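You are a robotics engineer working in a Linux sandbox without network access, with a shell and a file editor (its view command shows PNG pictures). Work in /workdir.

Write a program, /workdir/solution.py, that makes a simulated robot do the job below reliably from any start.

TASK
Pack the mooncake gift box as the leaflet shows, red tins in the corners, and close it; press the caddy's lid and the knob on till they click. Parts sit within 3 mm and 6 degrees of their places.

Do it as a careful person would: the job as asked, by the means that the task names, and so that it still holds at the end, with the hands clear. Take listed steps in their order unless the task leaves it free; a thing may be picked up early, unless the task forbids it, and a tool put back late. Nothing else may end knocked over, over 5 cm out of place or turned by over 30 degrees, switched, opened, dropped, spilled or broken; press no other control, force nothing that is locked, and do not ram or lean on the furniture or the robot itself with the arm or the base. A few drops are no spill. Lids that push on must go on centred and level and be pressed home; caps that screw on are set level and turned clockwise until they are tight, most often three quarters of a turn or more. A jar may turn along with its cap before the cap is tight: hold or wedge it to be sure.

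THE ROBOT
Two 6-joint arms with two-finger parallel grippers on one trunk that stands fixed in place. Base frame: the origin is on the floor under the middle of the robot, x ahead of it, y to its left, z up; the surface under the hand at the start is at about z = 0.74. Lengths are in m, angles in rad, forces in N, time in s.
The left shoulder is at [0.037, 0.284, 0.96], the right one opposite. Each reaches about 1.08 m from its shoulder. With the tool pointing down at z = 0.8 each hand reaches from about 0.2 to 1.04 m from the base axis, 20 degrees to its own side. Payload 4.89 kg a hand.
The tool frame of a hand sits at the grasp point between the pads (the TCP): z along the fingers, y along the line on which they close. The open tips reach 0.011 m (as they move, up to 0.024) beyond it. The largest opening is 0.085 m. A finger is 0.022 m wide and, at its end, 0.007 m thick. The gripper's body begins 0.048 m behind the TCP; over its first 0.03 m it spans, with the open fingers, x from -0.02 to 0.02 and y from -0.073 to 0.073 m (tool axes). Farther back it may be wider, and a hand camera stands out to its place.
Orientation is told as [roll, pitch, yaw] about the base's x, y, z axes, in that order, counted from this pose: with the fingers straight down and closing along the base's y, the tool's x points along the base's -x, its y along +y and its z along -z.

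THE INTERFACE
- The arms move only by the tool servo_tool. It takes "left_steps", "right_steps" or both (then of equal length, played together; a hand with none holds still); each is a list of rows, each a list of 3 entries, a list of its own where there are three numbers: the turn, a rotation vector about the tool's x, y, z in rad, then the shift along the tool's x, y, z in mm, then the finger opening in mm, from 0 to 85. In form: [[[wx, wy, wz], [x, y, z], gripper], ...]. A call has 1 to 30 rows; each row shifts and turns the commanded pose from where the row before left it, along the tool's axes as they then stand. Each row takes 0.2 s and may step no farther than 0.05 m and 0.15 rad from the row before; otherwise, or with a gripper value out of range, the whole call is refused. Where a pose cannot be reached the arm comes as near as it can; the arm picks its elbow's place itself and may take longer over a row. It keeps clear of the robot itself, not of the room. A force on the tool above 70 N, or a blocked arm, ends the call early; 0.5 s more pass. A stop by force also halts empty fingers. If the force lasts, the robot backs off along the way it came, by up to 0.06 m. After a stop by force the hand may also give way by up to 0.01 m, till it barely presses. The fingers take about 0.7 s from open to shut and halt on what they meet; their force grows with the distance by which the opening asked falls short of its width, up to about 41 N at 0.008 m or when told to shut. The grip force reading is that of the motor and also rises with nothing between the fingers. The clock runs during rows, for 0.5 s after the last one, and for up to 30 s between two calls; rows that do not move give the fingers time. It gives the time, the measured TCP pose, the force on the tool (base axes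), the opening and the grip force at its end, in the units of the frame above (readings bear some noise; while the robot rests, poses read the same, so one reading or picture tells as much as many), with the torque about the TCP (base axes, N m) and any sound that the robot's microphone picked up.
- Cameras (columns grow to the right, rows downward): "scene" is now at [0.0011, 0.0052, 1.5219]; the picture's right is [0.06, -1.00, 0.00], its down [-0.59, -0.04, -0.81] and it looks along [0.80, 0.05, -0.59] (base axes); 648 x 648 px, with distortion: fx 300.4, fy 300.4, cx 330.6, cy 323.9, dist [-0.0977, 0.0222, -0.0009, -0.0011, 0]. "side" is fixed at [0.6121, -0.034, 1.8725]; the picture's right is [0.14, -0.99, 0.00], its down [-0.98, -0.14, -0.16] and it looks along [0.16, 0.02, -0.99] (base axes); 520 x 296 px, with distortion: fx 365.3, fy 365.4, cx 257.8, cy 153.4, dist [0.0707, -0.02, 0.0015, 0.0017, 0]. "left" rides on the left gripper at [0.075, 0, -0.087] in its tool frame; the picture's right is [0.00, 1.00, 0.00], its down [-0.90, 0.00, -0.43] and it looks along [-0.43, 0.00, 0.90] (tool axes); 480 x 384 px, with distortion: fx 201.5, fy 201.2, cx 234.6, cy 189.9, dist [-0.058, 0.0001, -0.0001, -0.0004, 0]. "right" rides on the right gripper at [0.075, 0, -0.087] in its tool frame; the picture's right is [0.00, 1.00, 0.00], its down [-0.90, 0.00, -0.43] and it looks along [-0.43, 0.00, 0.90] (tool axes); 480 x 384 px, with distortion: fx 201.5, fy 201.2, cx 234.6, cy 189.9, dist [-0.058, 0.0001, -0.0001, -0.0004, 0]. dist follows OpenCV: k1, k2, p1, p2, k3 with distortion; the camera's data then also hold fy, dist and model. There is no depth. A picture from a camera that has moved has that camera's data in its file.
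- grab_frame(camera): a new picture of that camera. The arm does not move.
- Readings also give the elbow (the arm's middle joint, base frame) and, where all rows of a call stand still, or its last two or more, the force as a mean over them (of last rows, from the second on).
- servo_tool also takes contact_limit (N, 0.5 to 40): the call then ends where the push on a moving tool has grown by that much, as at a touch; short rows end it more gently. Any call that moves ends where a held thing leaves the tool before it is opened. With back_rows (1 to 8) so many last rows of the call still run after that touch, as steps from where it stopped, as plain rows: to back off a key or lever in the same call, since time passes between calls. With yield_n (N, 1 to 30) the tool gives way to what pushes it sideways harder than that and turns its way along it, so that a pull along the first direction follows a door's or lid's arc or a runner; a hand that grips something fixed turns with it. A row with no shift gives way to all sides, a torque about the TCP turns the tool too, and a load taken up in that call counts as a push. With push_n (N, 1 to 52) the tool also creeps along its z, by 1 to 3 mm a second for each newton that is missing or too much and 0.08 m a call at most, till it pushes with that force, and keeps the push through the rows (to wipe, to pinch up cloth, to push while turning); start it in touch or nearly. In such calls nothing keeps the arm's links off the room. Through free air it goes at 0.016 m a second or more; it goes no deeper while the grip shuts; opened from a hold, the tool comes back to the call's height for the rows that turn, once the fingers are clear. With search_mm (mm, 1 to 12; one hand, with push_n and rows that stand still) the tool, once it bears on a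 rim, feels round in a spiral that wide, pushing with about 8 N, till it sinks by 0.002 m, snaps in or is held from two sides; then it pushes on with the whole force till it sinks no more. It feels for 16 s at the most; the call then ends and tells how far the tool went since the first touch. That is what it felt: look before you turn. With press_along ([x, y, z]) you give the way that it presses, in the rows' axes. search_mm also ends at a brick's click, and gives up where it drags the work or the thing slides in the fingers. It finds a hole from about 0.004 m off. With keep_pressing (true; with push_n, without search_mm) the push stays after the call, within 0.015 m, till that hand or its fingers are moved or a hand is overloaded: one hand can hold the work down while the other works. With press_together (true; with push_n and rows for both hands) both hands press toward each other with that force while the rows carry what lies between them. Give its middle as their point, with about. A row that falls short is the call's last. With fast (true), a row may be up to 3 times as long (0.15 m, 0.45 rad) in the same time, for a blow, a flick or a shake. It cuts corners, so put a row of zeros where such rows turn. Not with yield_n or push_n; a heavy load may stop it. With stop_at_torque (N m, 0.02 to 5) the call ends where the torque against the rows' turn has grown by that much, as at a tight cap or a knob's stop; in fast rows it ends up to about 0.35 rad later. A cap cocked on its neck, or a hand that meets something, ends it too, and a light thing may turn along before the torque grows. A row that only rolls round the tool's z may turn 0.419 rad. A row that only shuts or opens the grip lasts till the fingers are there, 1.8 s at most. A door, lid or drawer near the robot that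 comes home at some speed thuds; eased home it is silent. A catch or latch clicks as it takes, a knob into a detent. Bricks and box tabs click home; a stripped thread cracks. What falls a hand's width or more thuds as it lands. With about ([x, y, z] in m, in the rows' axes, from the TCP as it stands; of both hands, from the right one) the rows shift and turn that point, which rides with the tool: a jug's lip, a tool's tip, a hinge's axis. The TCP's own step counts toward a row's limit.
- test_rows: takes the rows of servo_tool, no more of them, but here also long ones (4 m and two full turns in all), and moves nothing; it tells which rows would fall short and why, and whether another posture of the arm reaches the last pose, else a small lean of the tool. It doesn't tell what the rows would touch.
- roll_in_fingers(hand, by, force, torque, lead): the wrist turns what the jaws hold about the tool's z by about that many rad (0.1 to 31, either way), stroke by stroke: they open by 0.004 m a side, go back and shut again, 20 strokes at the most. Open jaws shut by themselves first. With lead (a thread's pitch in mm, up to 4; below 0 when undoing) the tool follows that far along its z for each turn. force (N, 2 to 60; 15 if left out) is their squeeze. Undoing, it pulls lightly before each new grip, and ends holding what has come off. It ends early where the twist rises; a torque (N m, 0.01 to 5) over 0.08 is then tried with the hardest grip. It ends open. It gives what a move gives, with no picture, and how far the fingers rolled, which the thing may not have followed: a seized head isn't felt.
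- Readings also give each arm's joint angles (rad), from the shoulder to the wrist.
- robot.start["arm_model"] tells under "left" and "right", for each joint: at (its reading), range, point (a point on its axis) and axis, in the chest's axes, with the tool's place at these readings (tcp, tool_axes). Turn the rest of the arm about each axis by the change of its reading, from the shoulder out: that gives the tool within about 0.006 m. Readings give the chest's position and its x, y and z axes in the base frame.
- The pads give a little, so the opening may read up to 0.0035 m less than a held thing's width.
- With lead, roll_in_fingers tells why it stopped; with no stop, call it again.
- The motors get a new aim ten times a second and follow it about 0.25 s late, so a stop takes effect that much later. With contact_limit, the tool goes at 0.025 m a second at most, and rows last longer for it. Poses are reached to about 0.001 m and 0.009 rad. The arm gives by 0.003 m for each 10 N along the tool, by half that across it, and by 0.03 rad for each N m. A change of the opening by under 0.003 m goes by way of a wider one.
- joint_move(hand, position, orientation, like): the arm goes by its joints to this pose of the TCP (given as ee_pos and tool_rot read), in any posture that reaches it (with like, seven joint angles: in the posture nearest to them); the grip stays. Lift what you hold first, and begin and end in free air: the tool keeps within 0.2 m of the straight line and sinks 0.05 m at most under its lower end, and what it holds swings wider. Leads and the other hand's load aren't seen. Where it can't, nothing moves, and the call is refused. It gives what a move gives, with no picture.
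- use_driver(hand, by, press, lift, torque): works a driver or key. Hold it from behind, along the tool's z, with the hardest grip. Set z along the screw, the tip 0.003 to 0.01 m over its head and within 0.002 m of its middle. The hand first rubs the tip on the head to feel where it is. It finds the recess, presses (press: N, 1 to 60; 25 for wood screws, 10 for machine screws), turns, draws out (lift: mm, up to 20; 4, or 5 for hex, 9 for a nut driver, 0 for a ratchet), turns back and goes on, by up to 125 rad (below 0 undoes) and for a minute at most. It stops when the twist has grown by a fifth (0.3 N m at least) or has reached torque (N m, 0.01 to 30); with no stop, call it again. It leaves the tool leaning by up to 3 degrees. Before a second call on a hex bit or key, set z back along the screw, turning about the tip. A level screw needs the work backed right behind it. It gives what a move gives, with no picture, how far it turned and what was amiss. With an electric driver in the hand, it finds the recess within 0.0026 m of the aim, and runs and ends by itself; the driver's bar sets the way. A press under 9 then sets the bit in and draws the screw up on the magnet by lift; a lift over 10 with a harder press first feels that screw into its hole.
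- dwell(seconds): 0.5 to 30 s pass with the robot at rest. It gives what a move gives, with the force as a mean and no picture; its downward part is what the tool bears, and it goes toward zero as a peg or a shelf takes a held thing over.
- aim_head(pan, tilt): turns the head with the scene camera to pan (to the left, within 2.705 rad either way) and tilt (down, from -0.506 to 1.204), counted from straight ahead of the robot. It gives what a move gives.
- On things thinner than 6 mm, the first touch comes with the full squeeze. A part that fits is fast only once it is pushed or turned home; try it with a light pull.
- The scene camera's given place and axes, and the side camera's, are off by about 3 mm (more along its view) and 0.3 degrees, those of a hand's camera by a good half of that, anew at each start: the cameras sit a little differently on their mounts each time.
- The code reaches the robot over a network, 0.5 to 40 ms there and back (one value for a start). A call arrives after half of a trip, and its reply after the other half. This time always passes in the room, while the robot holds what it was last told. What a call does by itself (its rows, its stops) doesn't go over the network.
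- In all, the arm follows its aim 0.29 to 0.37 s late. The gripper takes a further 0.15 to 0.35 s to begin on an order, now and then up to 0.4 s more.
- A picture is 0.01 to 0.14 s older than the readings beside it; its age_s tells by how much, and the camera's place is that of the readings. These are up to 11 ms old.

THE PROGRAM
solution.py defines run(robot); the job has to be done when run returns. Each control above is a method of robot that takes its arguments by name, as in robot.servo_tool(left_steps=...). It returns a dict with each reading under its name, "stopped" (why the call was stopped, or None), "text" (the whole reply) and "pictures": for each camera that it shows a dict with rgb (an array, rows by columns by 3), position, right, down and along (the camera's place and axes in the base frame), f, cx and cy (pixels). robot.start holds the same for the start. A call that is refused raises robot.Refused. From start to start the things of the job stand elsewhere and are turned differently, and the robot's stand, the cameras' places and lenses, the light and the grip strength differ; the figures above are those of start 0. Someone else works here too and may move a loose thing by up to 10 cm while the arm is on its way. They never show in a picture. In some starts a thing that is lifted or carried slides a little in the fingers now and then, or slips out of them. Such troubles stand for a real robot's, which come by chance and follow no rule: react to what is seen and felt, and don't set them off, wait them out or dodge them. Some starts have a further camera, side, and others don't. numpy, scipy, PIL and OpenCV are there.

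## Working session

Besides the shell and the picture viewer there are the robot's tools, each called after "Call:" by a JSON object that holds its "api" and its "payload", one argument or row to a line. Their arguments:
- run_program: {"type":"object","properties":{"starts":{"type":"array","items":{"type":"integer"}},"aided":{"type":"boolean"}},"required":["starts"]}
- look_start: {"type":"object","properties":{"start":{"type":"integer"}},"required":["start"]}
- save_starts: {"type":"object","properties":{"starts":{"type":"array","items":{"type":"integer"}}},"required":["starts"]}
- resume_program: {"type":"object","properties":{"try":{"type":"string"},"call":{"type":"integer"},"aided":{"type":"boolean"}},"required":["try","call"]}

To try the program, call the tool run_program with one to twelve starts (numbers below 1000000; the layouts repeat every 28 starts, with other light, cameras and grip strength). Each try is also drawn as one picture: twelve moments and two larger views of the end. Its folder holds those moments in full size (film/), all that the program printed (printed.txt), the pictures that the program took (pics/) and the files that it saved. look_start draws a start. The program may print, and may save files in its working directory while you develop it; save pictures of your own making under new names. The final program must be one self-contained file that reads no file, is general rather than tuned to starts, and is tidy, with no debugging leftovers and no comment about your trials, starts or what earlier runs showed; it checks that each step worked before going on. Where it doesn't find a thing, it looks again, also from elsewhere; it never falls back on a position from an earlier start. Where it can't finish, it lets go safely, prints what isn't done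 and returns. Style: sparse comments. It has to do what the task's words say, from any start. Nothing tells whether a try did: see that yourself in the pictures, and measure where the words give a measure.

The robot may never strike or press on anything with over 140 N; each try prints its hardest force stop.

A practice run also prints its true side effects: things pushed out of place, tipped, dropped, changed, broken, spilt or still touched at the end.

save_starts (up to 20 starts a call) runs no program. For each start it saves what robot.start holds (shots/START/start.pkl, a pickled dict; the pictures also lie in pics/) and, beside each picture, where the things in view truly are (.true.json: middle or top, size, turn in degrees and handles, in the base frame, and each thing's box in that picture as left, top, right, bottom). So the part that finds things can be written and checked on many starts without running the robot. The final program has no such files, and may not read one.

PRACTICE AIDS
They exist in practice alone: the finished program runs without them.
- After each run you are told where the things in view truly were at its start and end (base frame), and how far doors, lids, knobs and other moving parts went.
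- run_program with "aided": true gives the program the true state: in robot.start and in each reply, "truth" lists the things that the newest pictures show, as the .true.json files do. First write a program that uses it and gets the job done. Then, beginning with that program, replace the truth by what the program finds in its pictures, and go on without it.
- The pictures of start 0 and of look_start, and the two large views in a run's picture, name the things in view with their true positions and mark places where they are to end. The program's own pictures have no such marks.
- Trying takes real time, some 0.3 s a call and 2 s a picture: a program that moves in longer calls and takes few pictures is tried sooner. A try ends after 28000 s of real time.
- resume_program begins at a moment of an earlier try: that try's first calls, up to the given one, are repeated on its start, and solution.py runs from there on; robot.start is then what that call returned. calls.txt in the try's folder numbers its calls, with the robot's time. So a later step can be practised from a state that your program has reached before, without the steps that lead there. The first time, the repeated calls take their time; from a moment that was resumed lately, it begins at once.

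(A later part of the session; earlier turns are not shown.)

```bash
cd /workdir; cat src/d_plan.py; cat dev/sum.py dev/ff.py dev/k4.py; python dev/sum.py 036_start198; python dev/sum.py 036_start200
```

```text
# ---------------------------------------------------------------- choosing grasps

# Per kind: width in the fingers, height of the fingertips over the part's foot, room to open beside it.
Hold = namedtuple("Hold", "width height room")
HOLDS = {
    "box": Hold(0.0065, 0.022, 0.010),
    "card": Hold(0.002, 0.0125, 0.009),
    "red": Hold(0.0496, 0.020, 0.007),
    "blue": Hold(0.0496, 0.020, 0.007),
    "caddy": Hold(0.048, 0.016, 0.007),
    "tea": Hold(0.0494, 0.0335, 0.007),
    "cap": Hold(0.0494, 0.002, 0.007),
    "knob": Hold(0.022, 0.008, 0.008),
    "lid": Hold(0.022, LID_TOP + 0.008, 0.008),
}
CARRY = TABLE + 0.074
TILTS = np.arange(0, 0.61, 0.1)
MEETING = np.array([0.72, 0.0, TABLE + 0.14])

# A grip's pose is the tool's, in the part's frame; a plan's turns are those of that frame at the source and the target.
Grip = namedtuple("Grip", "cost pose width room")
Plan = namedtuple("Plan", "cost arm grip first_turn last_turn")


def grips(kind, tilts=TILTS):
    """Grips from above on an upright part; the tilt gains reach."""
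    width, height, room = HOLDS[kind]
    tip = tip_length(width)
    yaws = {"lid": np.arange(6) * np.pi / 12, "box": (0.0, np.pi)}.get(kind, (0.0,))
    for tilt, yaw in itertools.product(tilts, yaws):
        tool = Pose.tool([0, 0, 0], yaw, tilt)
        pad, lowest = tool.at([0.008 * np.sin(tilt), 0, tip - 0.003]), tool.at([0.011, 0, tip])
        yield Grip(tilt, tool.shifted([-pad[0], WALL * (kind == "box") - pad[1], height - lowest[2]]), width, room)


def slanted_grips(kind):
    """Grips on a round part from any side, across it or on its ends; those that only catch its rim cost most."""
    width, height = HOLDS[kind].width, KINDS[kind].height
    levels = {"cap": [0.006, 0.009], "knob": [0.014, 0.011, 0.008]}.get(kind, [0.022, 0.034, 0.010, 0.041, 0.003])
    tilts = np.arange(-12, 12) * np.pi / 12
    for level, tilt, aside, room in itertools.product(levels, tilts, (0, 0.007, -0.007), (0.006, 0.002)):
        tool = Pose.tool([0, 0, 0], 0.0, tilt)
        pad = tool.at([aside, 0, tip_length(width) - 0.004])
        cost = 25 * abs(level - height / 2) + 40 * abs(aside) + 0.3 * (room < 0.005)
        yield Grip(cost, tool.shifted(level * Z - pad), width, room)
    for short in (-0.004, 0.01, 0.018) if height > 0.03 else ():
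        tool = Pose.tool([0, 0, 0], roll=np.pi / 2)
        axis = tool.at((tip_length(height) + short) * Z)
        yield Grip(0.9 + 20 * short, tool.shifted(height / 2 * Z - axis), height, 0.002)


def edge_grips(card, places=(0.056, 0.066, 0.076)):
    """Grips across a lying divider at these distances from its middle; the fingers are askew on a slanted one."""
    slant = min(np.arcsin(min(abs(card.R[2, 2]), 1)), 0.55)
    skews = (0.0,) if slant < 0.06 else slant * np.array([0, 0.5, -0.5, 1, -1])
    ways = itertools.product(places, (1, -1), (0, np.pi), (0, 0.3, -0.3), skews, (0.005, 0.003))
    for along, end, yaw, tilt, skew, room in ways:
        down = turn((np.pi / 2 + skew) * X)
        tool, width = Pose(np.zeros(3), down @ Pose.tool([0, 0, 0], yaw, tilt).R), CARD[2] * np.cos(skew)
        lowest = tool.at([0.011 * np.sign(tilt), 0, tip_length(width)])
        tips = [end * along, 0, CARD[2] / 2] - (0.002 + CARD[2] / 2 * abs(np.sin(skew))) * down[:, 2]
        yield Grip(along + 2 * abs(tilt) + abs(skew) + 0.3 * (room < 0.005), tool.shifted(tips - lowest), width, room)


def spare_grips(kind, pose):
    """Grips for a part that is to be got out of an awkward place."""
    if kind == "card":
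        return list(edge_grips(pose, np.arange(0, 0.08, 0.015))) + [
            Grip(grip.cost + abs(along) + 0.3 * (room < 0.005), grip.pose.shifted(along * X), grip.width, room)
            for grip in grips(kind) for along in np.arange(-0.08, 0.09, 0.02) for room in (grip.room, 0.003)]
    return list(slanted_grips(kind)) if KINDS[kind].radius else []


def spun(pose, angle):
    return pose @ Pose.flat([0, 0, 0], angle)


def raised(kind, pose, level=CARRY):
    """A part's pose, lifted till its lowest point is at this level."""
    return pose.shifted((level - corners(kind, pose)[:, 2].min()) * Z)


@functools.lru_cache
def hand_points(opening):
    """Points on the fingers, the gripper's body, the camera and the wrist, in the tool's frame."""
    tip, half = tip_length(opening), opening / 2
    sections = [(0.011, half, tip), (0.011, half + 0.007, tip), (0.011, half + 0.009, tip - 0.017),
                (0.011, half + 0.014, tip - 0.034), (0.019, half + 0.027, tip - 0.042), (0.02, 0.073, -0.048)]
    hand = [(a * x, b * y, z) for x, y, z in sections for a in (-1, 0, 1) for b in (-1, 1)]
    hand += itertools.product((-0.02, 0.02), (-0.025, 0, 0.025), (-0.048,))
    hand += itertools.product((0.055, 0.095), (-0.025, 0, 0.025), (-0.07, -0.1))
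    return np.vstack([hand] + [circle(0.045, z, 8)[0] for z in (-0.09, -0.12, -0.15)])


def resting_on(tool, opening, level):
    """The tool's pose, shifted so that the hand's lowest point is at this level."""
    return tool.shifted((level - tool.at(hand_points(opening))[:, 2].min()) * Z)


def tool_at(kind, site, grip):
    """The tool's pose for a part at a site; the fingers don't fit into the cells, so they stay over the box's rim."""
    tool = site @ grip.pose
    if kind in ("red", "blue") and site.lean < 0.01 and abs(site.p[2] - TABLE - BOX_FLOOR) < 0.003:
        return max(tool, resting_on(tool, grip.width, TABLE + BOX_RIM + 0.003), key=lambda pose: pose.p[2])
    return tool


def hover(tool):
    """The pose from which the fingers come down on a grip."""
    up = Z - tool.R[2, 1] * tool.R[:, 1]
    return tool.shifted((CARRY - TABLE) * up / up[2])


def clearance(tool, opening, things):
    """Least gap between the hand and the things as it comes down to a pose."""
    points = tool.at(hand_points(opening))
    if abs(tool.R[2, 1]) > 0.05:
        way = np.linspace(0, 0.4, 9)[:, None, None] * (hover(tool).p - tool.p)
        points = np.vstack([points, *(points[:12] + way)])
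    if points[:, 2].min() < TABLE - 0.003 * (tool.R[2, 2] < -0.9 and abs(tool.R[2, 1]) < 0.07):
        return -1.0
    across = tool.at([0, 0, tip_length(opening)] + np.linspace(-1, 1, 31)[:, None] * (opening / 2 + 0.007) * Y)
    return min((thing.gaps(np.vstack([points, across]) if thing.kind == "card" else points).min()
                for thing in things if apart(thing.pose.p, tool.p) < 0.32), default=1.0)


def effort(arm, tool, opening, things):
    """What it costs to take a pose among these things; infinite where it can't be taken."""
    if tool.R[2, 2] > -0.45:
        return np.inf
    strain = max(arm.strain(tool), arm.strain(tool.shifted(max(CARRY + 0.04 - tool.p[2], 0) * Z)))
    gap = clearance(tool, opening, things) if strain < np.inf else 0.0
    return strain + 40 * max(0.01 - gap, 0) + 0.5 * (1 + tool.R[2, 2] + abs(tool.R[2, 1])) if gap > 0.001 else np.inf


def best_turn(arm, kind, site, grip, room, things):
    """The cheapest of the part's equal turns at a site, as (cost, turn)."""
    return min((effort(arm, tool_at(kind, spun(site, angle), grip), grip.width + 2 * room, things), angle)
               for angle in np.arange(0, 2 * np.pi - 0.01, SYMMETRY.get(kind, np.pi / 12)))


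def usable(arms, kind, pose, choices, things):
    """The best of those grips that an arm can take on a part."""
    choices = list(choices)
    costs = [min(best_turn(arm, kind, pose, grip, grip.room, things)[0] for arm in arms) + grip.cost
             for grip in choices]
    return [choices[k] for k in np.argsort(costs)[:60] if costs[k] < np.inf]


def plan_move(arms, kind, source, target, things, choices=None):
    """The cheapest way for one of the arms to carry a part from source to target past the things, or None."""
    best = Plan(np.inf, None, None, 0.0, 0.0)
    for grip, arm in itertools.product(grips(kind) if choices is None else choices, arms):
        if grip.cost < best.cost:
            last, last_turn = best_turn(arm, kind, target, grip, min(grip.room, 0.0035), things)
            if grip.cost + last < best.cost:
                first, first_turn = best_turn(arm, kind, source, grip, grip.room, things)
                if grip.cost + last + first < best.cost:
                    best = Plan(grip.cost + last + first, arm, grip, first_turn, last_turn)
    return best if best.arm else None


def free_spots(kind, near, things, margin=0.025):
    """Places on the table, well apart, with room for a part and the fingers; the nearest come first."""
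    spots = np.array(list(itertools.product(np.arange(0.66, 0.98, 0.02), np.arange(-0.48, 0.52, 0.02), [TABLE])))
    length, width = KINDS[kind].half
    along = spots + np.linspace(-1, 1, 9)[:, None, None] * (length - width) * Y
    room = np.min([thing.distance(along) for thing in things], axis=(0, 1)) - KINDS[kind].radius - np.sqrt(2) * width
    chosen = []
    for spot in sorted(spots[room > margin], key=lambda spot: apart(spot, near)):
        if all(apart(spot, other) > 0.07 for other in chosen):
            chosen.append(spot)
    return [Pose.flat(spot) for spot in chosen]


def sites_on(kind, spots):
    """Ways to leave a part on these spots: standing, or else lying; a divider is laid or tipped on its side."""
    if kind == "card":
        return [raised(kind, lying(kind, spot.p, np.pi / 2, lean), TABLE)
                for spot in spots for lean in (np.pi / 2, 1.15, 2.0, 0.5, -0.5)]
    return spots + [lying(kind, spot.p + KINDS[kind].radius * Z, yaw, np.pi / 2)
                    for spot in spots if KINDS[kind].radius for yaw in (np.pi / 2, -np.pi / 2, np.pi)]


def plan_relocation(arms, thing, spots, things):
    """A way to move a part to one of the spots, as (plan, site), or None."""
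    kind = thing.kind
    spares = spare_grips(kind, thing.pose) if kind == "card" or not thing.stands else []
    choices = usable(arms, kind, thing.pose, [*grips(kind), *spares], things)
    for site in sites_on(kind, spots):
        plan = plan_move(arms, kind, thing.pose, site, things, choices)
        if plan:
            return plan, site


def plan_handover(arms, card, seat, things):
    """Plans for one hand to take up a flat divider and for the other to take it over, and the pose where they meet."""
    options, choices = [], usable(arms, "card", card, edge_grips(card), things)
    for (giver, taker), roll in itertools.product((arms, arms[::-1]), (0.8, 1.03)):
        meeting = Pose(MEETING, turn(-taker.side * roll * X))
        taking = plan_move([taker], "card", meeting, seat, things)
        giving = taking and plan_move([giver], "card", card, meeting, things, choices)
        options += [(giving, taking, meeting)] if giving else []
    return min(options, key=lambda option: option[0].cost + option[1].cost, default=None)


def plan_push(arms, card, things):
    """A way to push a lying divider's end out past its neighbours in the rack, as (arm, tool, shift), or None."""
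    middle, options = middle_of("card", card), []
    beside = [t.pose for t in things if t.kind == "card" and t.stands and t.distance(middle) < 0.04]
    lies = abs(card.R[2, 1]) >= 0.5 and middle[2] <= TABLE + 0.02
    if not (lies and beside and abs(card.R[:, 0] @ beside[0].R[:, 0]) >= 0.96):
        return None
    things = [thing for thing in things if thing.kind != "rack"]
    for arm, sign, yaw, tilt, aside in itertools.product(arms, (1, -1), (0, np.pi), (0, 0.3, -0.3), (0, 0.005, -0.005)):
        way, tool = sign * beside[0].R[:, 0], Pose.tool([0, 0, 0], beside[0].yaw + yaw, tilt)
        start = middle - (CARD[0] + 0.017) * way + aside * beside[0].R[:, 1] - tool.at(tip_length(0.0) * Z)
        tool = resting_on(tool.shifted(start), 0.0, TABLE + RACK_FLOOR + 0.002)
        length = 0.062 - (middle - beside[0].p) @ way
        path = np.linspace(0, length, 6)[:, None] * way
        front = middle + CARD[0] * way + path
        blocked = sum(np.mean(thing.distance(front) < 0.012) for thing in things if thing.kind != "card")
        cost = max(effort(arm, tool.shifted(by), 0.0, things) for by in path) + 3 * blocked + 10 * abs(aside)
        options += [(cost, arm, tool, path[-1])] * bool(cost < np.inf and length > 0.02)
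    return min(options, key=lambda option: option[0])[1:] if options else None


def within_reach(arms, kind, seat):
    choices = grips(kind, (0.0, 0.2) if kind == "card" else (0.4,))
    return any(best_turn(arm, kind, seat, grip, 0.0, [])[0] < 0.15 for grip in choices for arm in arms)


def rim_of(thing):
    ring = corners(thing.kind, thing.pose)[:12]
    return np.linspace(ring, np.roll(ring, 1, axis=0), 6).reshape(-1, 3)


def plan_box_shift(arms, box, places, things):
    """The least shift and turn that brings the box's places within reach, as (pose, things in the way), or None."""
    steps = np.arange(-0.1, 0.101, 0.01)
    moves = sorted(itertools.product(steps[steps < 0.005], steps, (0.0, 0.2, -0.2, 0.4, -0.4)),
                   key=lambda move: np.hypot(*move[:2]) + 0.05 * abs(move[2]))
    places = sorted(places, key=lambda place: -box.at(place.seat.p)[0])
    best = (np.inf, None)
    for x, y, yaw in moves:
        cost = np.hypot(x, y) + 0.05 * abs(yaw)
        if cost >= best[0]:
            break
        path = [Thing("box", Pose.flat(box.p + [k * x, k * y, 0], box.yaw + k * yaw)) for k in (0.35, 0.7, 1)]
        blocking = [t for t in things if min(step.distance(rim_of(t)).min() for step in path) < 0.004]
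        cost += sum(np.inf if t.kind in ("card", "rack", "lid") else 0.02 for t in blocking)
        if cost < best[0] and all(within_reach(arms, place.kind, path[-1].pose @ place.seat) for place in places):
            best = (cost, (path[-1].pose, blocking))
    return best[1]
import sys, re, glob, ast
for d in sorted(sum([glob.glob('/workdir/runs/%s*' % a) for a in sys.argv[1:]], [])):
    print('==', d.split('/')[-1]); step = ''; final = []; n = 0; shown = False
    for l in open(d + '/log.txt'):
        l = l.rstrip(); t, r = l[:6].strip(), l[6:].strip(); show = False
        if r.startswith('STEP'): step = r[5:]; n += 1; shown = False; continue
        if r.startswith('pick'): step = step.split(' | ')[0] + ' | ' + r[5:r.index('cost')]; continue
        v = [ast.literal_eval(x) for x in re.findall(r'\[[-0-9., ]+\]', r) if ',' in x]
        if r.startswith('inhand'):
            sup = float(re.search(r'sup (\S+)', r).group(1))
            show = sup < 0.8 or (' knob ' not in r and (max(map(abs, v[0])) > 1.7 or max(map(abs, v[1])) > 25))
        elif r.startswith('see'): show = 'LOST' in r or max(map(abs, v[1])) > 4
        elif r.startswith('!!'): show = 'as much as was asked' not in r or 'snap' not in r; r = r[:90] + ' .. ' + r[r.rindex('['  , 0, r.rindex(' at ')):] if len(r) > 150 else r
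        elif r.startswith('rock'): show = 'False' in r
        elif r.startswith('seated'): show = abs(v[0][2]) > 1.2
        elif r.startswith('lower'): show = max(map(abs, v[0])) > 2.8 or (abs(float(r.split()[2])) > 3.5 and 'knob' not in step)
        elif r.startswith('check'):
            show = 'BAD' in r
            if step.startswith('check_all') and not show: final.append(round((v[0][0] ** 2 + v[0][1] ** 2) ** .5, 1))
        elif r.startswith('survey'): show = n > 0; r = r[:14]
        elif r.split()[0] in ('feel', 'grip', 'order'): pass
        else: show = True
        if show:
            if not shown: print(' #%d' % n, step); shown = True
            print('   ', t, r[:170])
    print('   final', final)
# replays find_fallen on saved inputs: python dev/ff.py run fNNN [...]
exec(open('/workdir/dev/lib.py').read())
import time
def replay(run, n):
    kind, ns, known, near = pickle.load(open('/workdir/runs/%s/f%03d.pkl' % (run, int(n)), 'rb'))
    views = [load('/workdir/runs/%s/v%03d.pkl' % (run, k)) for k in ns]
    known = [Thing(k, Pose(p, R)) for k, p, R in known]
    t = time.time(); pose = find_fallen(views, kind, known, near)
    print(run, n, kind, pose and (np.round(middle_of(kind, pose) * 1000, 1), np.round(pose.R[:, 2], 2), np.round(pose.R[:, 0], 2)), '%.1fs' % (time.time() - t))
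    return kind, views, known, near, pose
if __name__ == '__main__':
    ims = []
    for n in sys.argv[2:]:
        kind, views, known, near, pose = replay(sys.argv[1], n)
        c = middle_of(kind, pose) if pose else np.r_[near[:2], 0.77]
        r = 40 if pose and KINDS[kind].radius else 100
        ims += [cv2.resize(draw(v, [(kind, pose)] if pose else [], scale=4 if r < 50 else 2, crop=around(v, c, r)), (300, 300)) for v in views]
    sheet(ims, 6)
exec(open('/workdir/dev/t5.py').read().split("for run,n,slot")[0])
for a in sys.argv[1:]:
    run,n=a.split(':')
    kind,views,known,near,pose=replay(run,n)
    if pose is None: continue
    th=Thing(kind,come_to_rest(kind,pose))
    if th.stands: print(' stands'); continue
    spots=free_spots(kind,th.pose.p,known+[th])[:6]
    t=time.time(); f=plan_relocation(arms,th,spots,known)
    if f:
        p=f[0]; t0=tool_at(kind,spun(th.pose,p.first_turn),p.grip); t1=spun(f[1],p.last_turn)@p.grip.pose
        print(' reloc',p.arm.hand,'%.2f'%p.cost,p.grip.pose.p,p.grip.width,t0.angles.round(2),t1.angles.round(2),f[1].p.round(3),'%.2f %.1fs'%(f[1].lean,time.time()-t))
    else: print(' NO PLAN')
== 036_start198
 #0 
    0.0 PLAN {'divider 1': [0.47], 'divider 2': [0.98]}
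 #3 insert_divider ['divider 1'] | card left tilt 0.0 
    136.2 DROP card [808.3, -32.6, 817.6]
    138.2 PRINT Setback: the divider slipped out of the fingers.
    166.2 FALLEN v029 card near [808.3, -32.6, 817.6] ('at', [780.8, -73.3, 741.0], 'axis', [0.89, 0.46, 0.05])
 #4 insert_divider ['divider 1']
    166.2 DO hand_over
    196.8 !! right stopped in row 15 (right hand): the held thing left the tool; the commanded pose is now the measured one [] at [675.4, -8.0, 898.1] w 0.019
    196.8 PRINT Setback: the divider slipped out of the fingers.
    218.8 FALLEN v037 card near [731.8, -12.8, 871.5] ('at', [743.3, -24.7, 741.1], 'axis', [-0.21, -0.98, 0.04])
 #5 insert_divider ['divider 1']
    218.8 DO hand_over
    273.1 see v041 box [884.6, 89.3] d [0.0, 0.0] dyaw 0.0 LOST
    273.1 GONE v041 box [884.6, 89.3]
    273.1 NEW v041 box [834.7, 171.3] 1.16
    277.1 see v043 box [834.7, 171.3] d [0.0, 0.0] dyaw 0.0 LOST
    277.1 GONE v043 box [834.7, 171.3]
    277.1 NEW v043 box [858.4, 161.1] 1.16
    279.3 DO level_divider
 #6 insert_divider ['divider 2'] | card left tilt 0.0 
    341.9 DROP card [874.4, 154.2, 814.9]
    344.0 PRINT Setback: the divider slipped out of the fingers.
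    366.0 FALLEN v055 card near [874.4, 154.2, 814.9] ('at', [840.3, 105.1, 764.4], 'axis', [0.53, 0.85, 0.04])
 #7 insert_divider ['divider 2']
    366.0 DO relocate
    382.2 PRINT Setback: the fingers missed the divider.
    402.7 FALLEN v062 card near [832.8, 93.2, 764.4] ('at', [840.3, 104.2, 763.9], 'axis', [0.54, 0.84, -0.01])
 #8 insert_divider ['divider 2']
    402.7 DO relocate
    402.7 PRINT Setback: can't get hold of the divider.
    430.9 FALLEN v068 card near [832.8, 92.3, 763.9] ('at', [840.1, 104.2, 764.0], 'axis', [0.54, 0.84, -0.01])
 #9 insert_divider ['divider 2']
    430.9 DO relocate
    430.9 PRINT Setback: can't get hold of the divider.
    458.1 FALLEN v074 card near [832.6, 92.4, 764.0] ('at', [840.0, 104.4, 764.1], 'axis', [0.54, 0.84, -0.01])
 #10 insert_divider ['divider 2']
    458.1 DO relocate
    458.1 PRINT Setback: can't get hold of the divider.
    486.1 FALLEN v080 card near [832.5, 92.6, 764.1] ('at', [840.0, 104.4, 764.1], 'axis', [0.54, 0.84, -0.01])
 #11 insert_divider ['divider 2']
    486.1 DO relocate
    486.1 PRINT Setback: can't get hold of the divider.
    514.0 FALLEN v086 card near [832.5, 92.6, 764.1] ('at', [839.9, 104.5, 763.9], 'axis', [0.54, 0.84, -0.01])
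 #12 insert_divider ['divider 2']
    514.0 DO relocate
    514.0 PRINT Setback: can't get hold of the divider.
    522.0 PRINT Not done: divider 2, divider 3, divider 4.
   final []
== 036_start200
 #0 
    0.0 PLAN {'divider 3': [0.44], 'divider 4': [0.84]}
 #5 insert_divider ['divider 3']
    198.8 DO shift_box
    235.0 DROP card [814.2, -153.0, 815.8]
    237.0 PRINT Setback: the divider slipped out of the fingers.
    258.3 FALLEN v039 card near [814.2, -153.0, 815.8] None
    292.3 survey to v047
    323.4 FALLEN v053 card near [1101.0, -530.0, 763.0] None
    350.8 FALLEN v059 card near [1101.0, -410.0, 823.0] None
    385.4 survey to v067
    415.5 FALLEN v073 card near [1098.0, -542.0, 763.0] ('at', [1107.1, -551.7, 748.8], 'axis', [-0.87, -0.05, -0.5])
 #6 insert_divider ['divider 3']
    415.5 DO relocate
    415.5 PRINT Setback: can't get hold of the divider.
    443.6 FALLEN v079 card near [1095.0, -552.4, 741.8] ('at', [1109.7, -613.4, 750.2], 'axis', [-0.88, -0.05, -0.47])
 #7 insert_divider ['divider 3']
    443.6 DO relocate
    443.6 PRINT Setback: can't get hold of the divider.
    472.0 FALLEN v085 card near [1097.4, -614.0, 743.6] None
    506.3 survey to v093
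    536.4 FALLEN v099 card near [1101.0, -533.0, 763.0] None
    563.5 FALLEN v105 card near [1101.0, -413.0, 823.0] ('at', [1108.6, -551.6, 750.1], 'axis', [-0.85, -0.04, -0.53])
    590.3 FALLEN v111 card near [1108.6, -551.6, 750.1] ('at', [1104.5, -550.8, 752.7], 'axis', [-0.68, -0.03, -0.73])
 #8 insert_divider ['divider 3']
    590.3 DO relocate
    590.3 PRINT Setback: can't get hold of the divider.
    619.0 FALLEN v117 card near [1095.0, -551.2, 742.4] ('at', [1091.8, -555.6, 757.7], 'axis', [0.25, 0.03, -0.97])
 #9 insert_divider ['divider 3']
    619.0 DO relocate
    619.0 PRINT Setback: can't get hold of the divider.
    646.7 FALLEN v123 card near [1095.4, -555.2, 744.2] ('at', [1103.3, -551.5, 753.9], 'axis', [-0.6, -0.03, -0.8])
 #10 insert_divider ['divider 3']
    646.7 DO relocate
    646.7 PRINT Setback: can't get hold of the divider.
    674.9 FALLEN v129 card near [1094.9, -551.9, 742.7] ('at', [1108.1, -614.4, 752.0], 'axis', [-0.71, -0.04, -0.71])
 #11 insert_divider ['divider 3']
    674.9 DO relocate
    674.9 PRINT Setback: can't get hold of the divider.
    684.1 PRINT Not done: divider 3, divider 4.
   final []
```

```bash
cd /workdir; cat src/a_head.py src/b_world.py src/b_xfallen.py; ls runs/036_start198 runs/036_start198/film
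```

```text
"""Packs the mooncake gift box: dividers, red tins, blue tins, tea caddy, lid."""
import contextlib
import copy
import functools
import itertools
from collections import namedtuple

import cv2
import numpy as np
from scipy.ndimage import gaussian_filter1d
from scipy.optimize import linear_sum_assignment
from scipy.spatial.transform import Rotation

X, Y, Z = np.eye(3)
DOWN = np.diag([-1.0, 1.0, -1.0])
TABLE = 0.74

# Sizes of the parts; profiles are (radius, height), and heights count from each part's foot.
BOX_RIM, BOX_FLOOR, WALL, PITCH = 0.037, 0.007, 0.0886, 0.057
CARD = np.array([0.089, 0.0013, 0.028])
RACK_FLOOR = 0.005
TIN = [(0.0219, 0.0), (0.0239, 0.0015), (0.0248, 0.031), (0.0248, 0.0435), (0.024, 0.0441)]
TIN_DOT, TIN_BAND = (0.0055, 0.0442), (0.0248, 0.031)
CAP = [(0.0246, 0.0), (0.0246, 0.0105), (0.0233, 0.012)]
CADDY, CADDY_TOP, CAP_SEAT = [(0.024, 0.0), (0.024, 0.0306)], (0.0192, 0.040), 0.032
TEA = [(0.0235, 0.0), (0.024, 0.001), (0.0246, 0.032), (0.0246, 0.0425), (0.0233, 0.044)]
CAP_TOP = (0.0244, 0.043)
KNOB = [(0.0087, 0.0), (0.0108, 0.010), (0.0108, 0.0195)]
LID_HALF, LID_TOP, LID_DISC, LID_SEAT = 0.096, 0.0528, (0.0376, 0.054), 0.004


def turn(vector):
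    return Rotation.from_rotvec(vector).as_matrix()


def rotvec(matrix):
    return Rotation.from_matrix(matrix).as_rotvec()


def heading(angle):
    return np.array([np.cos(angle), np.sin(angle), 0.0])


def wrap(angle, period=2 * np.pi):
    return (angle + period / 2) % period - period / 2


def apart(a, b):
    return float(np.hypot(*(a[:2] - b[:2])))


class Pose(namedtuple("Pose", "p R")):
    @staticmethod
    def flat(p, yaw=0.0):
        c, s = np.cos(yaw), np.sin(yaw)
        return Pose(np.array(p, float), np.array([[c, -s, 0], [s, c, 0], [0, 0, 1]]))

    @staticmethod
    def tool(p, yaw=0.0, tilt=0.0, roll=0.0):
        return Pose(np.array(p, float), Rotation.from_euler("xyz", [roll, -tilt, yaw]).as_matrix() @ DOWN)

    @property
    def yaw(self):
        return float(np.arctan2(self.R[1, 0], self.R[0, 0]))

    @property
    def lean(self):
        return float(np.arccos(np.clip(self.R[2, 2], -1, 1)))

    @property
    def angles(self):
        """A tool's yaw, tilt and roll."""
        R = self.R @ DOWN
        return np.arctan2([R[1, 0], R[2, 0], R[2, 1]], [R[0, 0], np.hypot(R[0, 0], R[1, 0]), R[2, 2]])

    def __matmul__(self, other):
        return Pose(self.at(other.p), self.R @ other.R)

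    def at(self, local):
        return np.asarray(local) @ self.R.T + self.p

    def local(self, point):
        return (point - self.p) @ self.R

    def inverse(self):
        return Pose(-self.p @ self.R, self.R.T)

    def shifted(self, by):
        return Pose(self.p + by, self.R)

    def moved(self, twist):
        return Pose(self.p + twist[:3], turn(twist[3:]) @ self.R)


def tip_length(opening):
    """How far the fingertips reach beyond the TCP."""
    return 0.0242 - 0.05715 + np.sqrt(0.05715 ** 2 - (opening / 2 - 0.006) ** 2)


# ---------------------------------------------------------------- finding things

# The footprint is a rectangle (half) grown by a radius; the patch is a radius and a height that show the colour.
Kind = namedtuple("Kind", "count colour outline half radius height patch")
KINDS = {
    "lid": Kind(1, "red", lid_outline, (LID_HALF, LID_HALF), 0.0, 0.0525, (0.07, LID_TOP)),
    "box": Kind(1, "red", box_outline, (0.1, 0.1), 0.0, 0.038, (None, BOX_RIM)),
    "red": Kind(4, "red", tin_outline("red"), (0, 0), 0.025, 0.044, (0.015, 0.022)),
    "blue": Kind(4, "blue", tin_outline("blue"), (0, 0), 0.025, 0.044, (0.015, 0.022)),
    "card": Kind(4, "gold", card_outline, CARD[:2], 0.0, 0.028, (None, 0.014)),
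    "caddy": Kind(1, "gold", caddy_outline, (0, 0), 0.0245, 0.040, (0.013, 0.040)),
    "tea": Kind(0, "green", turned("green", TEA), (0, 0), 0.025, 0.044, (0.015, 0.022)),
    "cap": Kind(1, "green", turned("green", CAP), (0, 0), 0.025, 0.012, (0.017, 0.006)),
    "rack": Kind(0, None, None, (0.045, 0.075), 0.0, 0.008, None),
    "knob": Kind(1, "gold", turned("brass", KNOB), (0, 0), 0.011, 0.021, (0.006, 0.014)),
}
SYMMETRY = {"lid": np.pi / 2, "box": np.pi / 2, "card": np.pi}
GRID = 0.003


def foot_of(kind):
    return TABLE + (RACK_FLOOR if kind == "card" else 0.0)


def outside(kind, local):
    """Signed distance of points from a kind's footprint."""
    over = np.abs(local[..., :2]) - KINDS[kind].half
    return np.linalg.norm(np.maximum(over, 0), axis=-1) + np.minimum(over.max(-1), 0) - KINDS[kind].radius


def pattern(kind, yaw, widened=0.0):
    """What a kind looks like from above: positive on its colour, negative beside it."""
    size = int((np.hypot(*KINDS[kind].half) + KINDS[kind].radius + 0.02) / GRID)
    cells = np.moveaxis(np.mgrid[-size:size + 1, -size:size + 1], 0, -1) * GRID
    d = outside(kind, np.maximum(abs(cells @ turn(yaw * Z)[:2, :2]) - [0, widened], 0))
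    if kind == "box":
        plus, minus = abs(d + 0.006) < 0.004, (abs(d + 0.02) < 0.005) | (abs(d - 0.012) < 0.003)
    else:
        plus, minus = d < (-0.006 if kind == "caddy" else 0.002), abs(d - 0.012) < 0.005
    return (plus / plus.sum() - minus / minus.sum()).astype(np.float32)


def seeds(view, kind, taken):
    """Poses on the table at which the picture looks most like this kind."""
    spec = KINDS[kind]
    foot = foot_of(kind)
    xs = np.arange(0.5, 1.22, GRID)
    ys = view.eye.p[1] + np.arange(-0.45, 0.45, GRID)
    cells = np.stack(np.meshgrid(xs, ys, [foot + spec.patch[1]], indexing="ij"), -1)[:, :, 0]
    if kind in ("box", "card"):
        image = np.clip(view.rgb @ np.float32([8, -16, 8]) if kind == "box" else 2 * view.maps["gold"], 0, 1)
    else:
        image = view.masks[spec.colour]
    image = cv2.GaussianBlur((image * (view.free > taken)).astype(np.float32), (0, 0), 0.8)
    ground = sample(image, view.project(cells))
    yaws = np.arange(0, SYMMETRY.get(kind, 0.01), 0.05 if kind == "card" else 0.09)
    scores = np.array([cv2.filter2D(ground, -1, pattern(kind, yaw), borderType=cv2.BORDER_CONSTANT) for yaw in yaws])
    best = scores.max(0)
    peaks = np.argwhere((best == cv2.dilate(best, np.ones((11, 11)))) & (best > 0.12))
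    peaks = sorted(peaks.tolist(), key=lambda ij: -best[tuple(ij)])[:spec.count + 5]
    return [Pose.flat([xs[i], ys[j], foot], yaws[scores[:, i, j].argmax()]) for i, j in peaks]


def patch(kind):
    radius, z = KINDS[kind].patch
    if kind == "box":
        return square(0.088, z, np.linspace(-0.07, 0.07, 12))[0]
    if kind == "card":
        return np.outer(np.linspace(-0.084, 0.084, 30), X) + z * Z
    return circle(radius, z)[0]


def shows(view, kind, pose):
    """Share of a kind's patch that has the right colour at this pose."""
    share = view.share(KINDS[kind].colour, pose.at(patch(kind)))
    return 1 - share if kind == "box" else share


def slid_to_ends(view, pose):
    """Slides a divider along itself to where its colour ends on both sides."""
    slides = np.arange(-0.03, 0.0301, 0.002)
    places = np.outer([1, -1], CARD[0] + np.array([-0.007, -0.003, 0.003, 0.007]))
    heights = np.where(pose.local(view.eye.p)[0] * np.array([1, -1]) < CARD[0], 0.026, 0.004)
    points = pose.at((slides[:, None, None] + places)[..., None] * X + heights[:, None, None] * Z)
    gold = sample(view.maps["gold"], view.project(points)) @ [1, 1, -1, -1] * view.sees(points).all(-1)
    return pose @ Pose.flat(slides[np.argmax(gold.sum(1) - abs(slides))] * X)


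def locate(view, kind, guess, in_sight=0.45):
    """Fits a standing thing near the guess; None unless the picture bears it out."""
    ways = SLIDE_TURN if kind in SYMMETRY else SLIDE
    if kind == "card":
        guess = slid_to_ends(view, fit([view], card_outline, guess, ways, (5, 3)).pose)
    found = fit([view], KINDS[kind].outline, guess, ways)
    if found.support > 0.6 and found.seen > in_sight and shows(view, kind, found.pose) > 0.55:
        return found


def notches(view, pose):
    """How much darker a divider's top edge is where slots would open."""
    places = np.outer([1, -1], PITCH / 2 + np.array([-0.011, -0.008, -0.0008, 0.0008, 0.008, 0.011]))
    points = pose.at(places[..., None] * X + CARD[2] * Z)
    light = sample(view.rgb[..., 0], view.project(points))[view.sees(points).all(1)]
    return [1 - row[2:4].mean() / row[[0, 1, 4, 5]].mean() for row in light]


def corners(kind, pose, base=0.0):
    spec = KINDS[kind]
    ring = circle(1.0, 0.0, 12)[0]
    ring = spec.radius * ring + np.sign(ring) * [*spec.half, 0]
    return pose.at(np.vstack([ring + base * Z, ring + spec.height * Z]))


def sits(view, kind, seat):
    """Where a packed part is seen to sit; None unless it is in its place."""
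    if kind == "card":
        edge = seat.at(np.outer(np.linspace(-0.08, 0.08, 40), X) + CARD[2] * Z)
        share = max(view.share("gold", edge + aside * seat.R[:, 1]) for aside in (-0.0007, 0.0, 0.0007))
        return seat if share > 0.8 else None
    found = fit([view], cap_top_outline if kind == "tea" else dot_outline(kind), seat, SLIDE, (5, 3, 2))
    share = view.share(KINDS[kind].colour, found.pose.at(circle(0.019, KINDS[kind].height)[0]))
    if found.support > 0.65 and found.seen > 0.6 and apart(found.pose.p, seat.p) < 0.006 and share > 0.3:
        return found.pose


class Thing:
    def __init__(self, kind, pose):
        self.kind, self.pose = kind, pose
        self.top = corners(kind, pose)[:, 2].max()

    @property
    def stands(self):
        """Whether it stands upright on the table, or in the rack."""
        return self.pose.lean < 0.01 and bool(abs(self.pose.p[2] - foot_of(self.kind)) < 0.001)

    def distance(self, points):
        return outside(self.kind, self.pose.local(points))

    def gaps(self, points):
        """Distances of the points from it; those that are too high to touch it count as far."""
        distances = self.distance(points)
        if self.kind == "box":
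            distances = np.where(points[..., 2] < TABLE + 0.005, distances, abs(distances + 0.1 - WALL) - 0.0032)
        return np.where(points[..., 2] < self.top + 0.0015, distances, 1.0)


class Table:
    """The things that stand loose on the table."""

    def __init__(self):
        self.things = []
        self.counts = {kind: spec.count for kind, spec in KINDS.items()}

    def all(self, *kinds):
        return [thing for thing in self.things if thing.kind in kinds]

    def add(self, thing):
        self.things.append(thing)
        self.counts[thing.kind] += 1

    def forget(self, thing):
        """Drops what is known of a thing's place; it then counts as missing."""
        self.things = [other for other in self.things if other is not thing]

    def remove(self, thing):
        self.forget(thing)
        self.counts[thing.kind] -= 1

    def missing(self):
        return [kind for kind, count in self.counts.items() if len(self.all(kind)) < count]

    def covered(self, view, but=None):
        covers = [view.cover(corners(t.kind, t.pose)) for t in self.things if t is not but and t.kind != "rack"]
        return np.max(covers + [0 * view.free], axis=0)

    def recognise(self, views):
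        """Fills in the missing things with the candidates that the views agree on best."""
        for kind in self.missing():
            found = []
            for view in views:
                for guess in seeds(view, kind, self.covered(view)):
                    if shows(view, kind, guess) > 0.3 and all(apart(guess.p, pose.p) > 0.006 for pose in found):
                        found += [sighting.pose for sighting in [locate(view, kind, guess)] if sighting]
            scores = []
            for pose in found:
                sightings = [(view, locate(view, kind, pose)) for view in views if view.sees(pose.p)]
                scores.append(sum((s.support - 0.5) * s.seen / (1 + (apart(s.pose.p, pose.p) / 0.005) ** 2)
                                  for view, s in sightings if s))
            room = 0.02 if kind == "card" else 0.7 * (KINDS[kind].radius + min(KINDS[kind].half))
            for pose in (found[k] for k in np.argsort(scores)[::-1]):
                if kind in self.missing() and all(t.distance(pose.p) > room for t in self.things if t.kind != "rack"):
                    self.things.append(Thing(kind, pose))

    def update(self, view, wanted, packed):
        """Measures the things nearby anew, and forgets those that are not where they were."""
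        view = view.without([corners(t.kind, t.pose, BOX_RIM - BOX_FLOOR) for t in packed if t.kind != "card"])
        for thing in self.things:
            nearby = thing is wanted or apart(view.eye.p, thing.pose.p) <= 0.25
            if thing.kind == "rack" or not thing.stands or not nearby:
                continue
            found = locate(view, thing.kind, thing.pose, 0.25 if thing is wanted else 0.45)
            if found and (found.support > 0.75 or thing is wanted):
                thing.pose = found.pose
            elif thing is wanted or (not found and self.gone(view, thing)):
                self.forget(thing)
        self.recognise([view])

    def gone(self, view, thing):
        points = thing.pose.at(patch(thing.kind))
        overhead = apart(view.eye.p, thing.pose.p) < 0.4 * (view.eye.p[2] - thing.top)
        if overhead or not view.sees(points).all():
            return False
        if sample(self.covered(view, thing), view.project(points)[None]).any():
            return False
        return shows(view, thing.kind, thing.pose) + view.share("glare", points) < 0.15


# ---------------------------------------------------------------- parts that have fallen

def middle_of(kind, pose):
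    return pose.at(KINDS[kind].height / 2 * Z)


def lying(kind, middle, yaw, lean):
    """A part's pose with its middle here; a divider leans sideways, other parts toward the yaw."""
    axes = turn(yaw * Z) @ turn(lean * (X if kind == "card" else Y))
    return Pose(middle - KINDS[kind].height / 2 * axes[:, 2], axes)


def flipped(kind, pose):
    return pose @ Pose(KINDS[kind].height * Z, turn(np.pi * Y))


def come_to_rest(kind, pose):
    """The pose, set flat, or upright on the table, in the rack or in the box, where it very nearly is."""
    upright = flipped(kind, pose) if kind == "card" and pose.lean > np.pi / 2 else pose
    foot = upright.at(KINDS[kind].height * Z) - KINDS[kind].height * Z
    level = min([foot_of(kind)] + [TABLE + BOX_FLOOR] * (kind != "card"), key=lambda level: abs(foot[2] - level))
    if abs(foot[2] - level) < 0.003 and upright.lean * KINDS[kind].height < 0.003:
        return Pose.flat([*foot[:2], level], upright.yaw)
    if KINDS[kind].radius:
        yaw = np.arctan2(pose.R[1, 2], pose.R[0, 2])
        return lying(kind, middle_of(kind, pose), yaw, pose.lean if pose.lean > 0.06 else 0.0)
    if kind == "card" and abs(pose.R[2, 2]) < 0.12 * abs(pose.R[2, 1]):
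        axes = pose.R @ turn(np.arctan(pose.R[2, 2] / pose.R[2, 1]) * X)
        return Pose(middle_of(kind, pose) - CARD[2] / 2 * axes[:, 2], axes)
    return pose


def strays(views, kind, known, near, span):
    """Spots, as (middle, yaw), that the views show in a kind's colour and that no known thing explains."""
    spec = KINDS[kind]
    steps, levels = np.arange(-span, span, GRID), TABLE + np.arange(0.003, 0.085, 0.01)
    xs, ys = near[0] + steps[abs(near[0] + steps - 0.84) < 0.28], near[1] + steps
    cells = np.stack(np.meshgrid(levels, xs, ys, indexing="ij"), -1)[..., [1, 2, 0]]
    coloured, seen = 0.0, 0.5
    for view in views:
        alike = [corners(t.kind, t.pose) for t in known if KINDS[t.kind].colour == spec.colour and t.kind != "box"]
        free, uv = view.without(alike).free.astype(np.float32), view.project(cells)
        coloured, seen = coloured + sample(free * view.masks[spec.colour], uv), seen + sample(free, uv)
    yaws = np.arange(0, SYMMETRY.get(kind, 0.01), 0.08)
    filters = [pattern(kind, yaw, CARD[2] / 2 if kind == "card" else 0.0) for yaw in yaws]
    scores = np.array([[cv2.filter2D(level, -1, mask, borderType=cv2.BORDER_CONSTANT) for level in coloured / seen]
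                       for mask in filters])
    best = scores.max((0, 1))
    peaks = np.argwhere((best == cv2.dilate(best, np.ones((9, 9)))) & (best > 0.12)).tolist()
    spots = []
    for i, j in sorted(peaks, key=lambda ij: -best[tuple(ij)])[:3]:
        yaw, level = np.unravel_index(scores[..., i, j].argmax(), scores.shape[:2])
        spots.append((cells[level, i, j], yaws[yaw]))
    return spots


def guesses(kind, middle, yaw):
    if kind == "lid":
        return [lying(kind, np.r_[middle[:2], TABLE + height], yaw, 0.0) for height in (0.03, 0.045, 0.06, 0.075)]
    if kind == "card":
        return [lying(kind, middle, yaw, lean) for lean in (-0.8, 0.0, 0.8, np.pi / 2)]
    counts = {0.0: 1, 0.7: 4, np.pi / 2: 8, np.pi: 1}
    return [lying(kind, middle, 2 * np.pi * k / count, lean) for lean, count in counts.items() for k in range(count)]


# Each of these tells how clearly a view bears out which end of a part is its top.

def shade(view, colour, points):
    points = points[view.sees(points)]
    return -sample(view.maps[colour], view.project(points)[None]).mean() if len(points) else np.nan


def slots_show(view, kind, pose):
    return shade(view, "gold", pose.at([[x * PITCH / 2, 0, z] for x in (-1, 1) for z in (0.018, 0.021, 0.024, 0.027)]))


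def band_shows(view, kind, pose):
    eye, (band, _, out) = pose.local(view.eye.p), circle(*TIN_BAND)
    facing = np.sum((eye - band) * out, 1) > 0.25 * np.linalg.norm(eye)
    return shade(view, kind, pose.at(np.vstack([band[facing], circle(0.003, TIN_DOT[1], 10 * int(eye[2] > 0.1))[0]])))


def hollow_shows(view, kind, pose):
    """The underside of the caddy's lid is dark just inside the rim."""
    eye = pose.local(view.eye.p)
    face = CAP[-1][1] if eye[2] > 0 else 0.0
    rim, ring = (shade(view, "dark", pose.at(circle(radius, face)[0])) for radius in (0.0232, 0.0195))
    return eye[2] / np.linalg.norm(eye) * (0.15 - np.log(max(rim, 0.01) / max(ring, 0.01)))


def step_shows(view, kind, pose):
    """The closed caddy is a little wider at its lid."""
    eye, radius = pose.local(view.eye.p), CADDY[0][0]
    if np.hypot(*eye[:2]) < 0.4 * np.linalg.norm(eye):
        return np.nan
    step = 0.0
    for side, (sign, z) in itertools.product((1, -1), ((1, 0.038), (-1, 0.006))):
        out = heading(np.arctan2(eye[1], eye[0]) + side * np.arccos(radius / np.hypot(*eye[:2])))
        points = pose.at(radius * out + np.outer(z + np.linspace(-0.003, 0.003, 4), Z))
        *_, offset, hit = view.edges("jade", points, pose.R[:, 2], -pose.R @ out, 2.5)
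        if hit.sum() < 3 or not view.sees(points).all():
            return np.nan
        step -= sign * np.median(offset[hit]) * view.pixel(points).mean()
    return np.clip(step / 0.001, -1, 1)


MARKS = {"card": slots_show, "red": band_shows, "blue": band_shows, "cap": hollow_shows, "tea": step_shows}


def marks(views, kind, pose):
    values = [value for value in (MARKS[kind](view, kind, pose) for view in views) if not np.isnan(value)]
    return np.mean(values or [-1.0]) + (0.3 if kind == "tea" else 0.001) * pose.R[2, 2]


def colour_share(views, kind, pose):
    return np.mean([shows(view, kind, pose) for view in views])


def vacant(kind, pose, known):
    """Whether a part at this pose would be neither a known one of its kind nor inside the box's lid."""
    middle = middle_of(kind, pose)
    return (all(np.linalg.norm(middle - middle_of(kind, thing.pose)) > 0.012 for thing in known if thing.kind == kind)
            and all(thing.gaps(middle) > 0 for thing in known if thing.kind == "lid"))


def find_fallen(views, kind, known, near):
    """Pose of a part that may lie anyhow near a point, with its marks on top; None if the views don't show it."""
    outline, found = KINDS[kind].outline, []
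    for middle, yaw in strays(views, kind, known, near, 0.24):
        screens = [thing for thing in known if thing.kind != "rack" and thing.distance(middle) < 0.07]
        screened = [view.past(screens) for view in views]
        for guess in guesses(kind, middle, yaw):
            pose = fit(views, outline, guess, ANY_WAY, (10, 10, 10, 7)).pose
            if colour_share(views, kind, pose) < 0.25:
                continue
            pose, support, seen = fit(screened, outline, pose, ANY_WAY, (7, 5, 4, 2.5, 2))
            score, gap = support * min(seen + 0.3, 1), corners(kind, pose)[:, 2].min() - TABLE
            if score >= 0.5 and gap > -0.008 and vacant(kind, pose, known) and colour_share(views, kind, pose) > 0.4:
                found.append((score - 15 * min(abs(gap), 0.005), pose))
    pose = max(found, key=lambda pair: pair[0], default=(0, None))[1]
    if pose and kind in MARKS:
        pose = max(pose, flipped(kind, pose), key=lambda pose: marks(views, kind, pose))
    return pose
runs/036_start198:
calls.txt
f029.pkl
f037.pkl
f055.pkl
f062.pkl
f068.pkl
f074.pkl
f080.pkl
f086.pkl
film
film.png
log.txt
pics
printed.txt
solution.py
v001.pkl
v002.pkl
v003.pkl
v004.pkl
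v005.pkl
v006.pkl
v007.pkl
v008.pkl
v009.pkl
v010.pkl
v011.pkl
v012.pkl
v013.pkl
v014.pkl
v015.pkl
v016.pkl
v017.pkl
v018.pkl
v019.pkl
v020.pkl
v021.pkl
v022.pkl
v023.pkl
v024.pkl
v025.pkl
v026.pkl
v027.pkl
v028.pkl
v029.pkl
v030.pkl
v031.pkl
v032.pkl
v033.pkl
v034.pkl
v035.pkl
v036.pkl
v037.pkl
v038.pkl
v039.pkl
v040.pkl
v041.pkl
v042.pkl
v043.pkl
v044.pkl
v045.pkl
v046.pkl
v047.pkl
v048.pkl
v049.pkl
v050.pkl
v051.pkl
v052.pkl
v053.pkl
v054.pkl
v055.pkl
v056.pkl
v057.pkl
v058.pkl
v059.pkl
v060.pkl
v061.pkl
v062.pkl
v063.pkl
v064.pkl
v065.pkl
v066.pkl
v067.pkl
v068.pkl
v069.pkl
v070.pkl
v071.pkl
v072.pkl
v073.pkl
v074.pkl
v075.pkl
v076.pkl
v077.pkl
v078.pkl
v079.pkl
v080.pkl
v081.pkl
v082.pkl
v083.pkl
v084.pkl
v085.pkl
v086.pkl

runs/036_start198/film:
00_0s.png
01_23s.png
02_68s.png
03_96s.png
04_123s.png
05_153s.png
06_189s.png
07_239s.png
08_300s.png
09_376s.png
10_440s.png
11_522s.png
```

```bash
cd /workdir; python dev/ff.py 036_start198 55 62; cp pics/m.png pics/m198.png; python dev/ff.py 036_start200 39 73; cp pics/m.png pics/m200.png; grep -n "" runs/036_start198/log.txt | sed -n 20,75p | cut -c1-200
```

```text
036_start198 55 card (array([840.3, 105.1, 764.4]), array([0.53, 0.85, 0.04]), array([ 0.83, -0.53,  0.18])) 3.0s
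036_start198 62 card (array([840.3, 104.2, 763.9]), array([ 0.54,  0.84, -0.01]), array([-0.83,  0.53, -0.18])) 3.4s
036_start200 39 card None 2.5s
036_start200 73 card (array([1107.1, -551.7,  748.8]), array([-0.87, -0.05, -0.5 ]), array([ 0.06, -1.  , -0.01])) 2.3s
20: 193.1    inhand v031 card d [0.7, 0.0, 0.8] rot [-0.0, -6.7, 0.0] sup 1.00 seen 0.21 w 28.0
21: 196.8   !! right stopped in row 15 (right hand): the held thing left the tool; the commanded pose is now the measured one [] at [675.4, -8.0, 898.1] w 0.019
22: 196.8 PRINT Setback: the divider slipped out of the fingers.
23: 218.8   FALLEN v037 card near [731.8, -12.8, 871.5] ('at', [743.3, -24.7, 741.1], 'axis', [-0.21, -0.98, 0.04])
24: 218.8 STEP insert_divider ['divider 1']
25: 218.8   DO hand_over
26: 218.8  pick card right tilt 0.0 cost 0.73 grip [-56.0, -21.6, 14.0] 28.0
27: 226.2    see v038 card [746.3, -11.0] d [0.0, 0.0] dyaw 0.0 
28: 231.8    feel 4 asked -76.9 went [1.0, 2.5, -74.1] True F [-0.7, 0.8, 0.2] T [0.02, -0.03, -0.03]
29: 237.7    grip 20.0 -> 27.6 31.6
30: 240.6    inhand v039 card d [0.7, -0.0, 0.8] rot [-0.0, -6.6, 0.0] sup 1.00 seen 0.22 w 27.6
31: 258.4    feel 4 asked -74.3 went [-1.8, -76.3, -73.8] False F [0.6, -0.3, 0.0] T [0.01, -0.03, -0.03]
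32: 261.4    grip -6.0 -> 2.3 29.7
33: 262.7    grip 42.0 -> 42.4 0.1
34: 271.3    inhand v040 card d [0.5, 0.1, 0.0] rot [0.0, -0.0, -2.3] sup 1.00 seen 0.39 w 2.3
35: 273.1    inhand v041 card d [0.0, 0.0, 0.0] rot [-0.0, 0.0, 0.3] sup 1.00 seen 0.39 w 2.3
36: 273.1    see v041 box [884.6, 89.3] d [0.0, 0.0] dyaw 0.0 LOST
37: 273.1    GONE v041 box [884.6, 89.3]
38: 273.1    NEW v041 box [834.7, 171.3] 1.16
39: 275.3    inhand v042 card d [-0.0, -0.0, 0.0] rot [-0.0, -0.0, -0.6] sup 1.00 seen 0.39 w 2.3
40: 277.1    inhand v043 card d [-0.0, 0.0, 0.0] rot [-0.0, -0.0, 0.7] sup 1.00 seen 0.39 w 2.3
41: 277.1    see v043 box [834.7, 171.3] d [0.0, 0.0] dyaw 0.0 LOST
42: 277.1    GONE v043 box [834.7, 171.3]
43: 277.1    NEW v043 box [858.4, 161.1] 1.16
44: 279.3    inhand v044 card d [-0.1, -0.0, 0.0] rot [-0.0, -0.0, -0.2] sup 1.00 seen 0.39 w 2.3
45: 279.3    see v044 box [858.3, 160.8] d [-0.1, -0.2] dyaw 0.1 
46: 279.3   DO level_divider
47: 284.6    feel 9 asked -33.0 went [0.9, 0.9, -24.9] True F [0.6, -0.5, 1.7] T [0.02, 0.06, -0.01]
48: 284.6    lower left -0.1 off [0.5, 1.2] rot [1.2, -0.8, -1.8]
49: 287.5    inhand v045 card d [-0.0, -0.0, 0.0] rot [0.0, -0.0, 0.0] sup 1.00 seen 0.39 w 2.3
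50: 287.5    see v045 box [858.1, 161.1] d [-0.2, 0.3] dyaw 0.5 
51: 293.9    feel 3 asked -12.0 went [0.3, 0.2, -12.4] False F [-0.1, 0.0, -0.1] T [0.01, -0.03, -0.02]
52: 293.9    lower left -0.7 off [0.3, 0.0] rot [0.8, -0.0, -2.2]
53: 300.3    rock True [-1.1, 0.1, 22.1] yaw -2.2 F [-0.1  0.4  0.9] T -0.04
54: 303.0    feel 7 asked -26.0 went [0.3, -0.4, -21.9] True F [0.0, -1.1, 0.0] T [0.0, -0.04, 0.01]
55: 304.7    grip 18.0 -> 17.6 0.1
56: 307.9    see v046 box [857.4, 161.6] d [-0.8, 0.5] dyaw -4.7 
57: 307.9    check v046 card [0.0, 0.0]
58: 307.9 STEP insert_divider ['divider 2']
59: 315.2  pick card left tilt 0.0 cost 0.05 grip [0.0, 0.0, 36.5] 2.0
60: 323.8    see v048 card [653.3, -177.8] d [0.8, -0.1] dyaw -0.5 
61: 328.9    feel 4 asked -74.2 went [-1.6, -0.3, -72.6] False F [0.6, 0.4, 0.3] T [-0.01, -0.02, 0.02]
62: 334.8    grip -6.0 -> 2.5 30.1
63: 337.8    inhand v049 card d [0.2, 0.3, -0.0] rot [-0.0, 0.0, -13.2] sup 0.92 seen 0.39 w 2.5
64: 341.9   DROP card [874.4, 154.2, 814.9]
65: 344.0 PRINT Setback: the divider slipped out of the fingers.
66: 366.0   FALLEN v055 card near [874.4, 154.2, 814.9] ('at', [840.3, 105.1, 764.4], 'axis', [0.53, 0.85, 0.04])
67: 366.0 STEP insert_divider ['divider 2']
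68: 366.0   DO relocate
69: 366.0  pick card left tilt 0.0 cost 0.78 grip [0.0, -21.6, 14.0] 28.0
70: 375.5    see v056 card [832.8, 93.2] d [0.0, 0.0] dyaw 0.0 
71: 380.8    feel 4 asked -76.6 went [1.0, 0.6, -66.5] True F [0.0, 0.1, 1.1] T [0.01, -0.03, 0.02]
72: 382.2 PRINT Setback: the fingers missed the divider.
73: 402.7   FALLEN v062 card near [832.8, 93.2, 764.4] ('at', [840.3, 104.2, 763.9], 'axis', [0.54, 0.84, -0.01])
74: 402.7 STEP insert_divider ['divider 2']
75: 402.7   DO relocate
```

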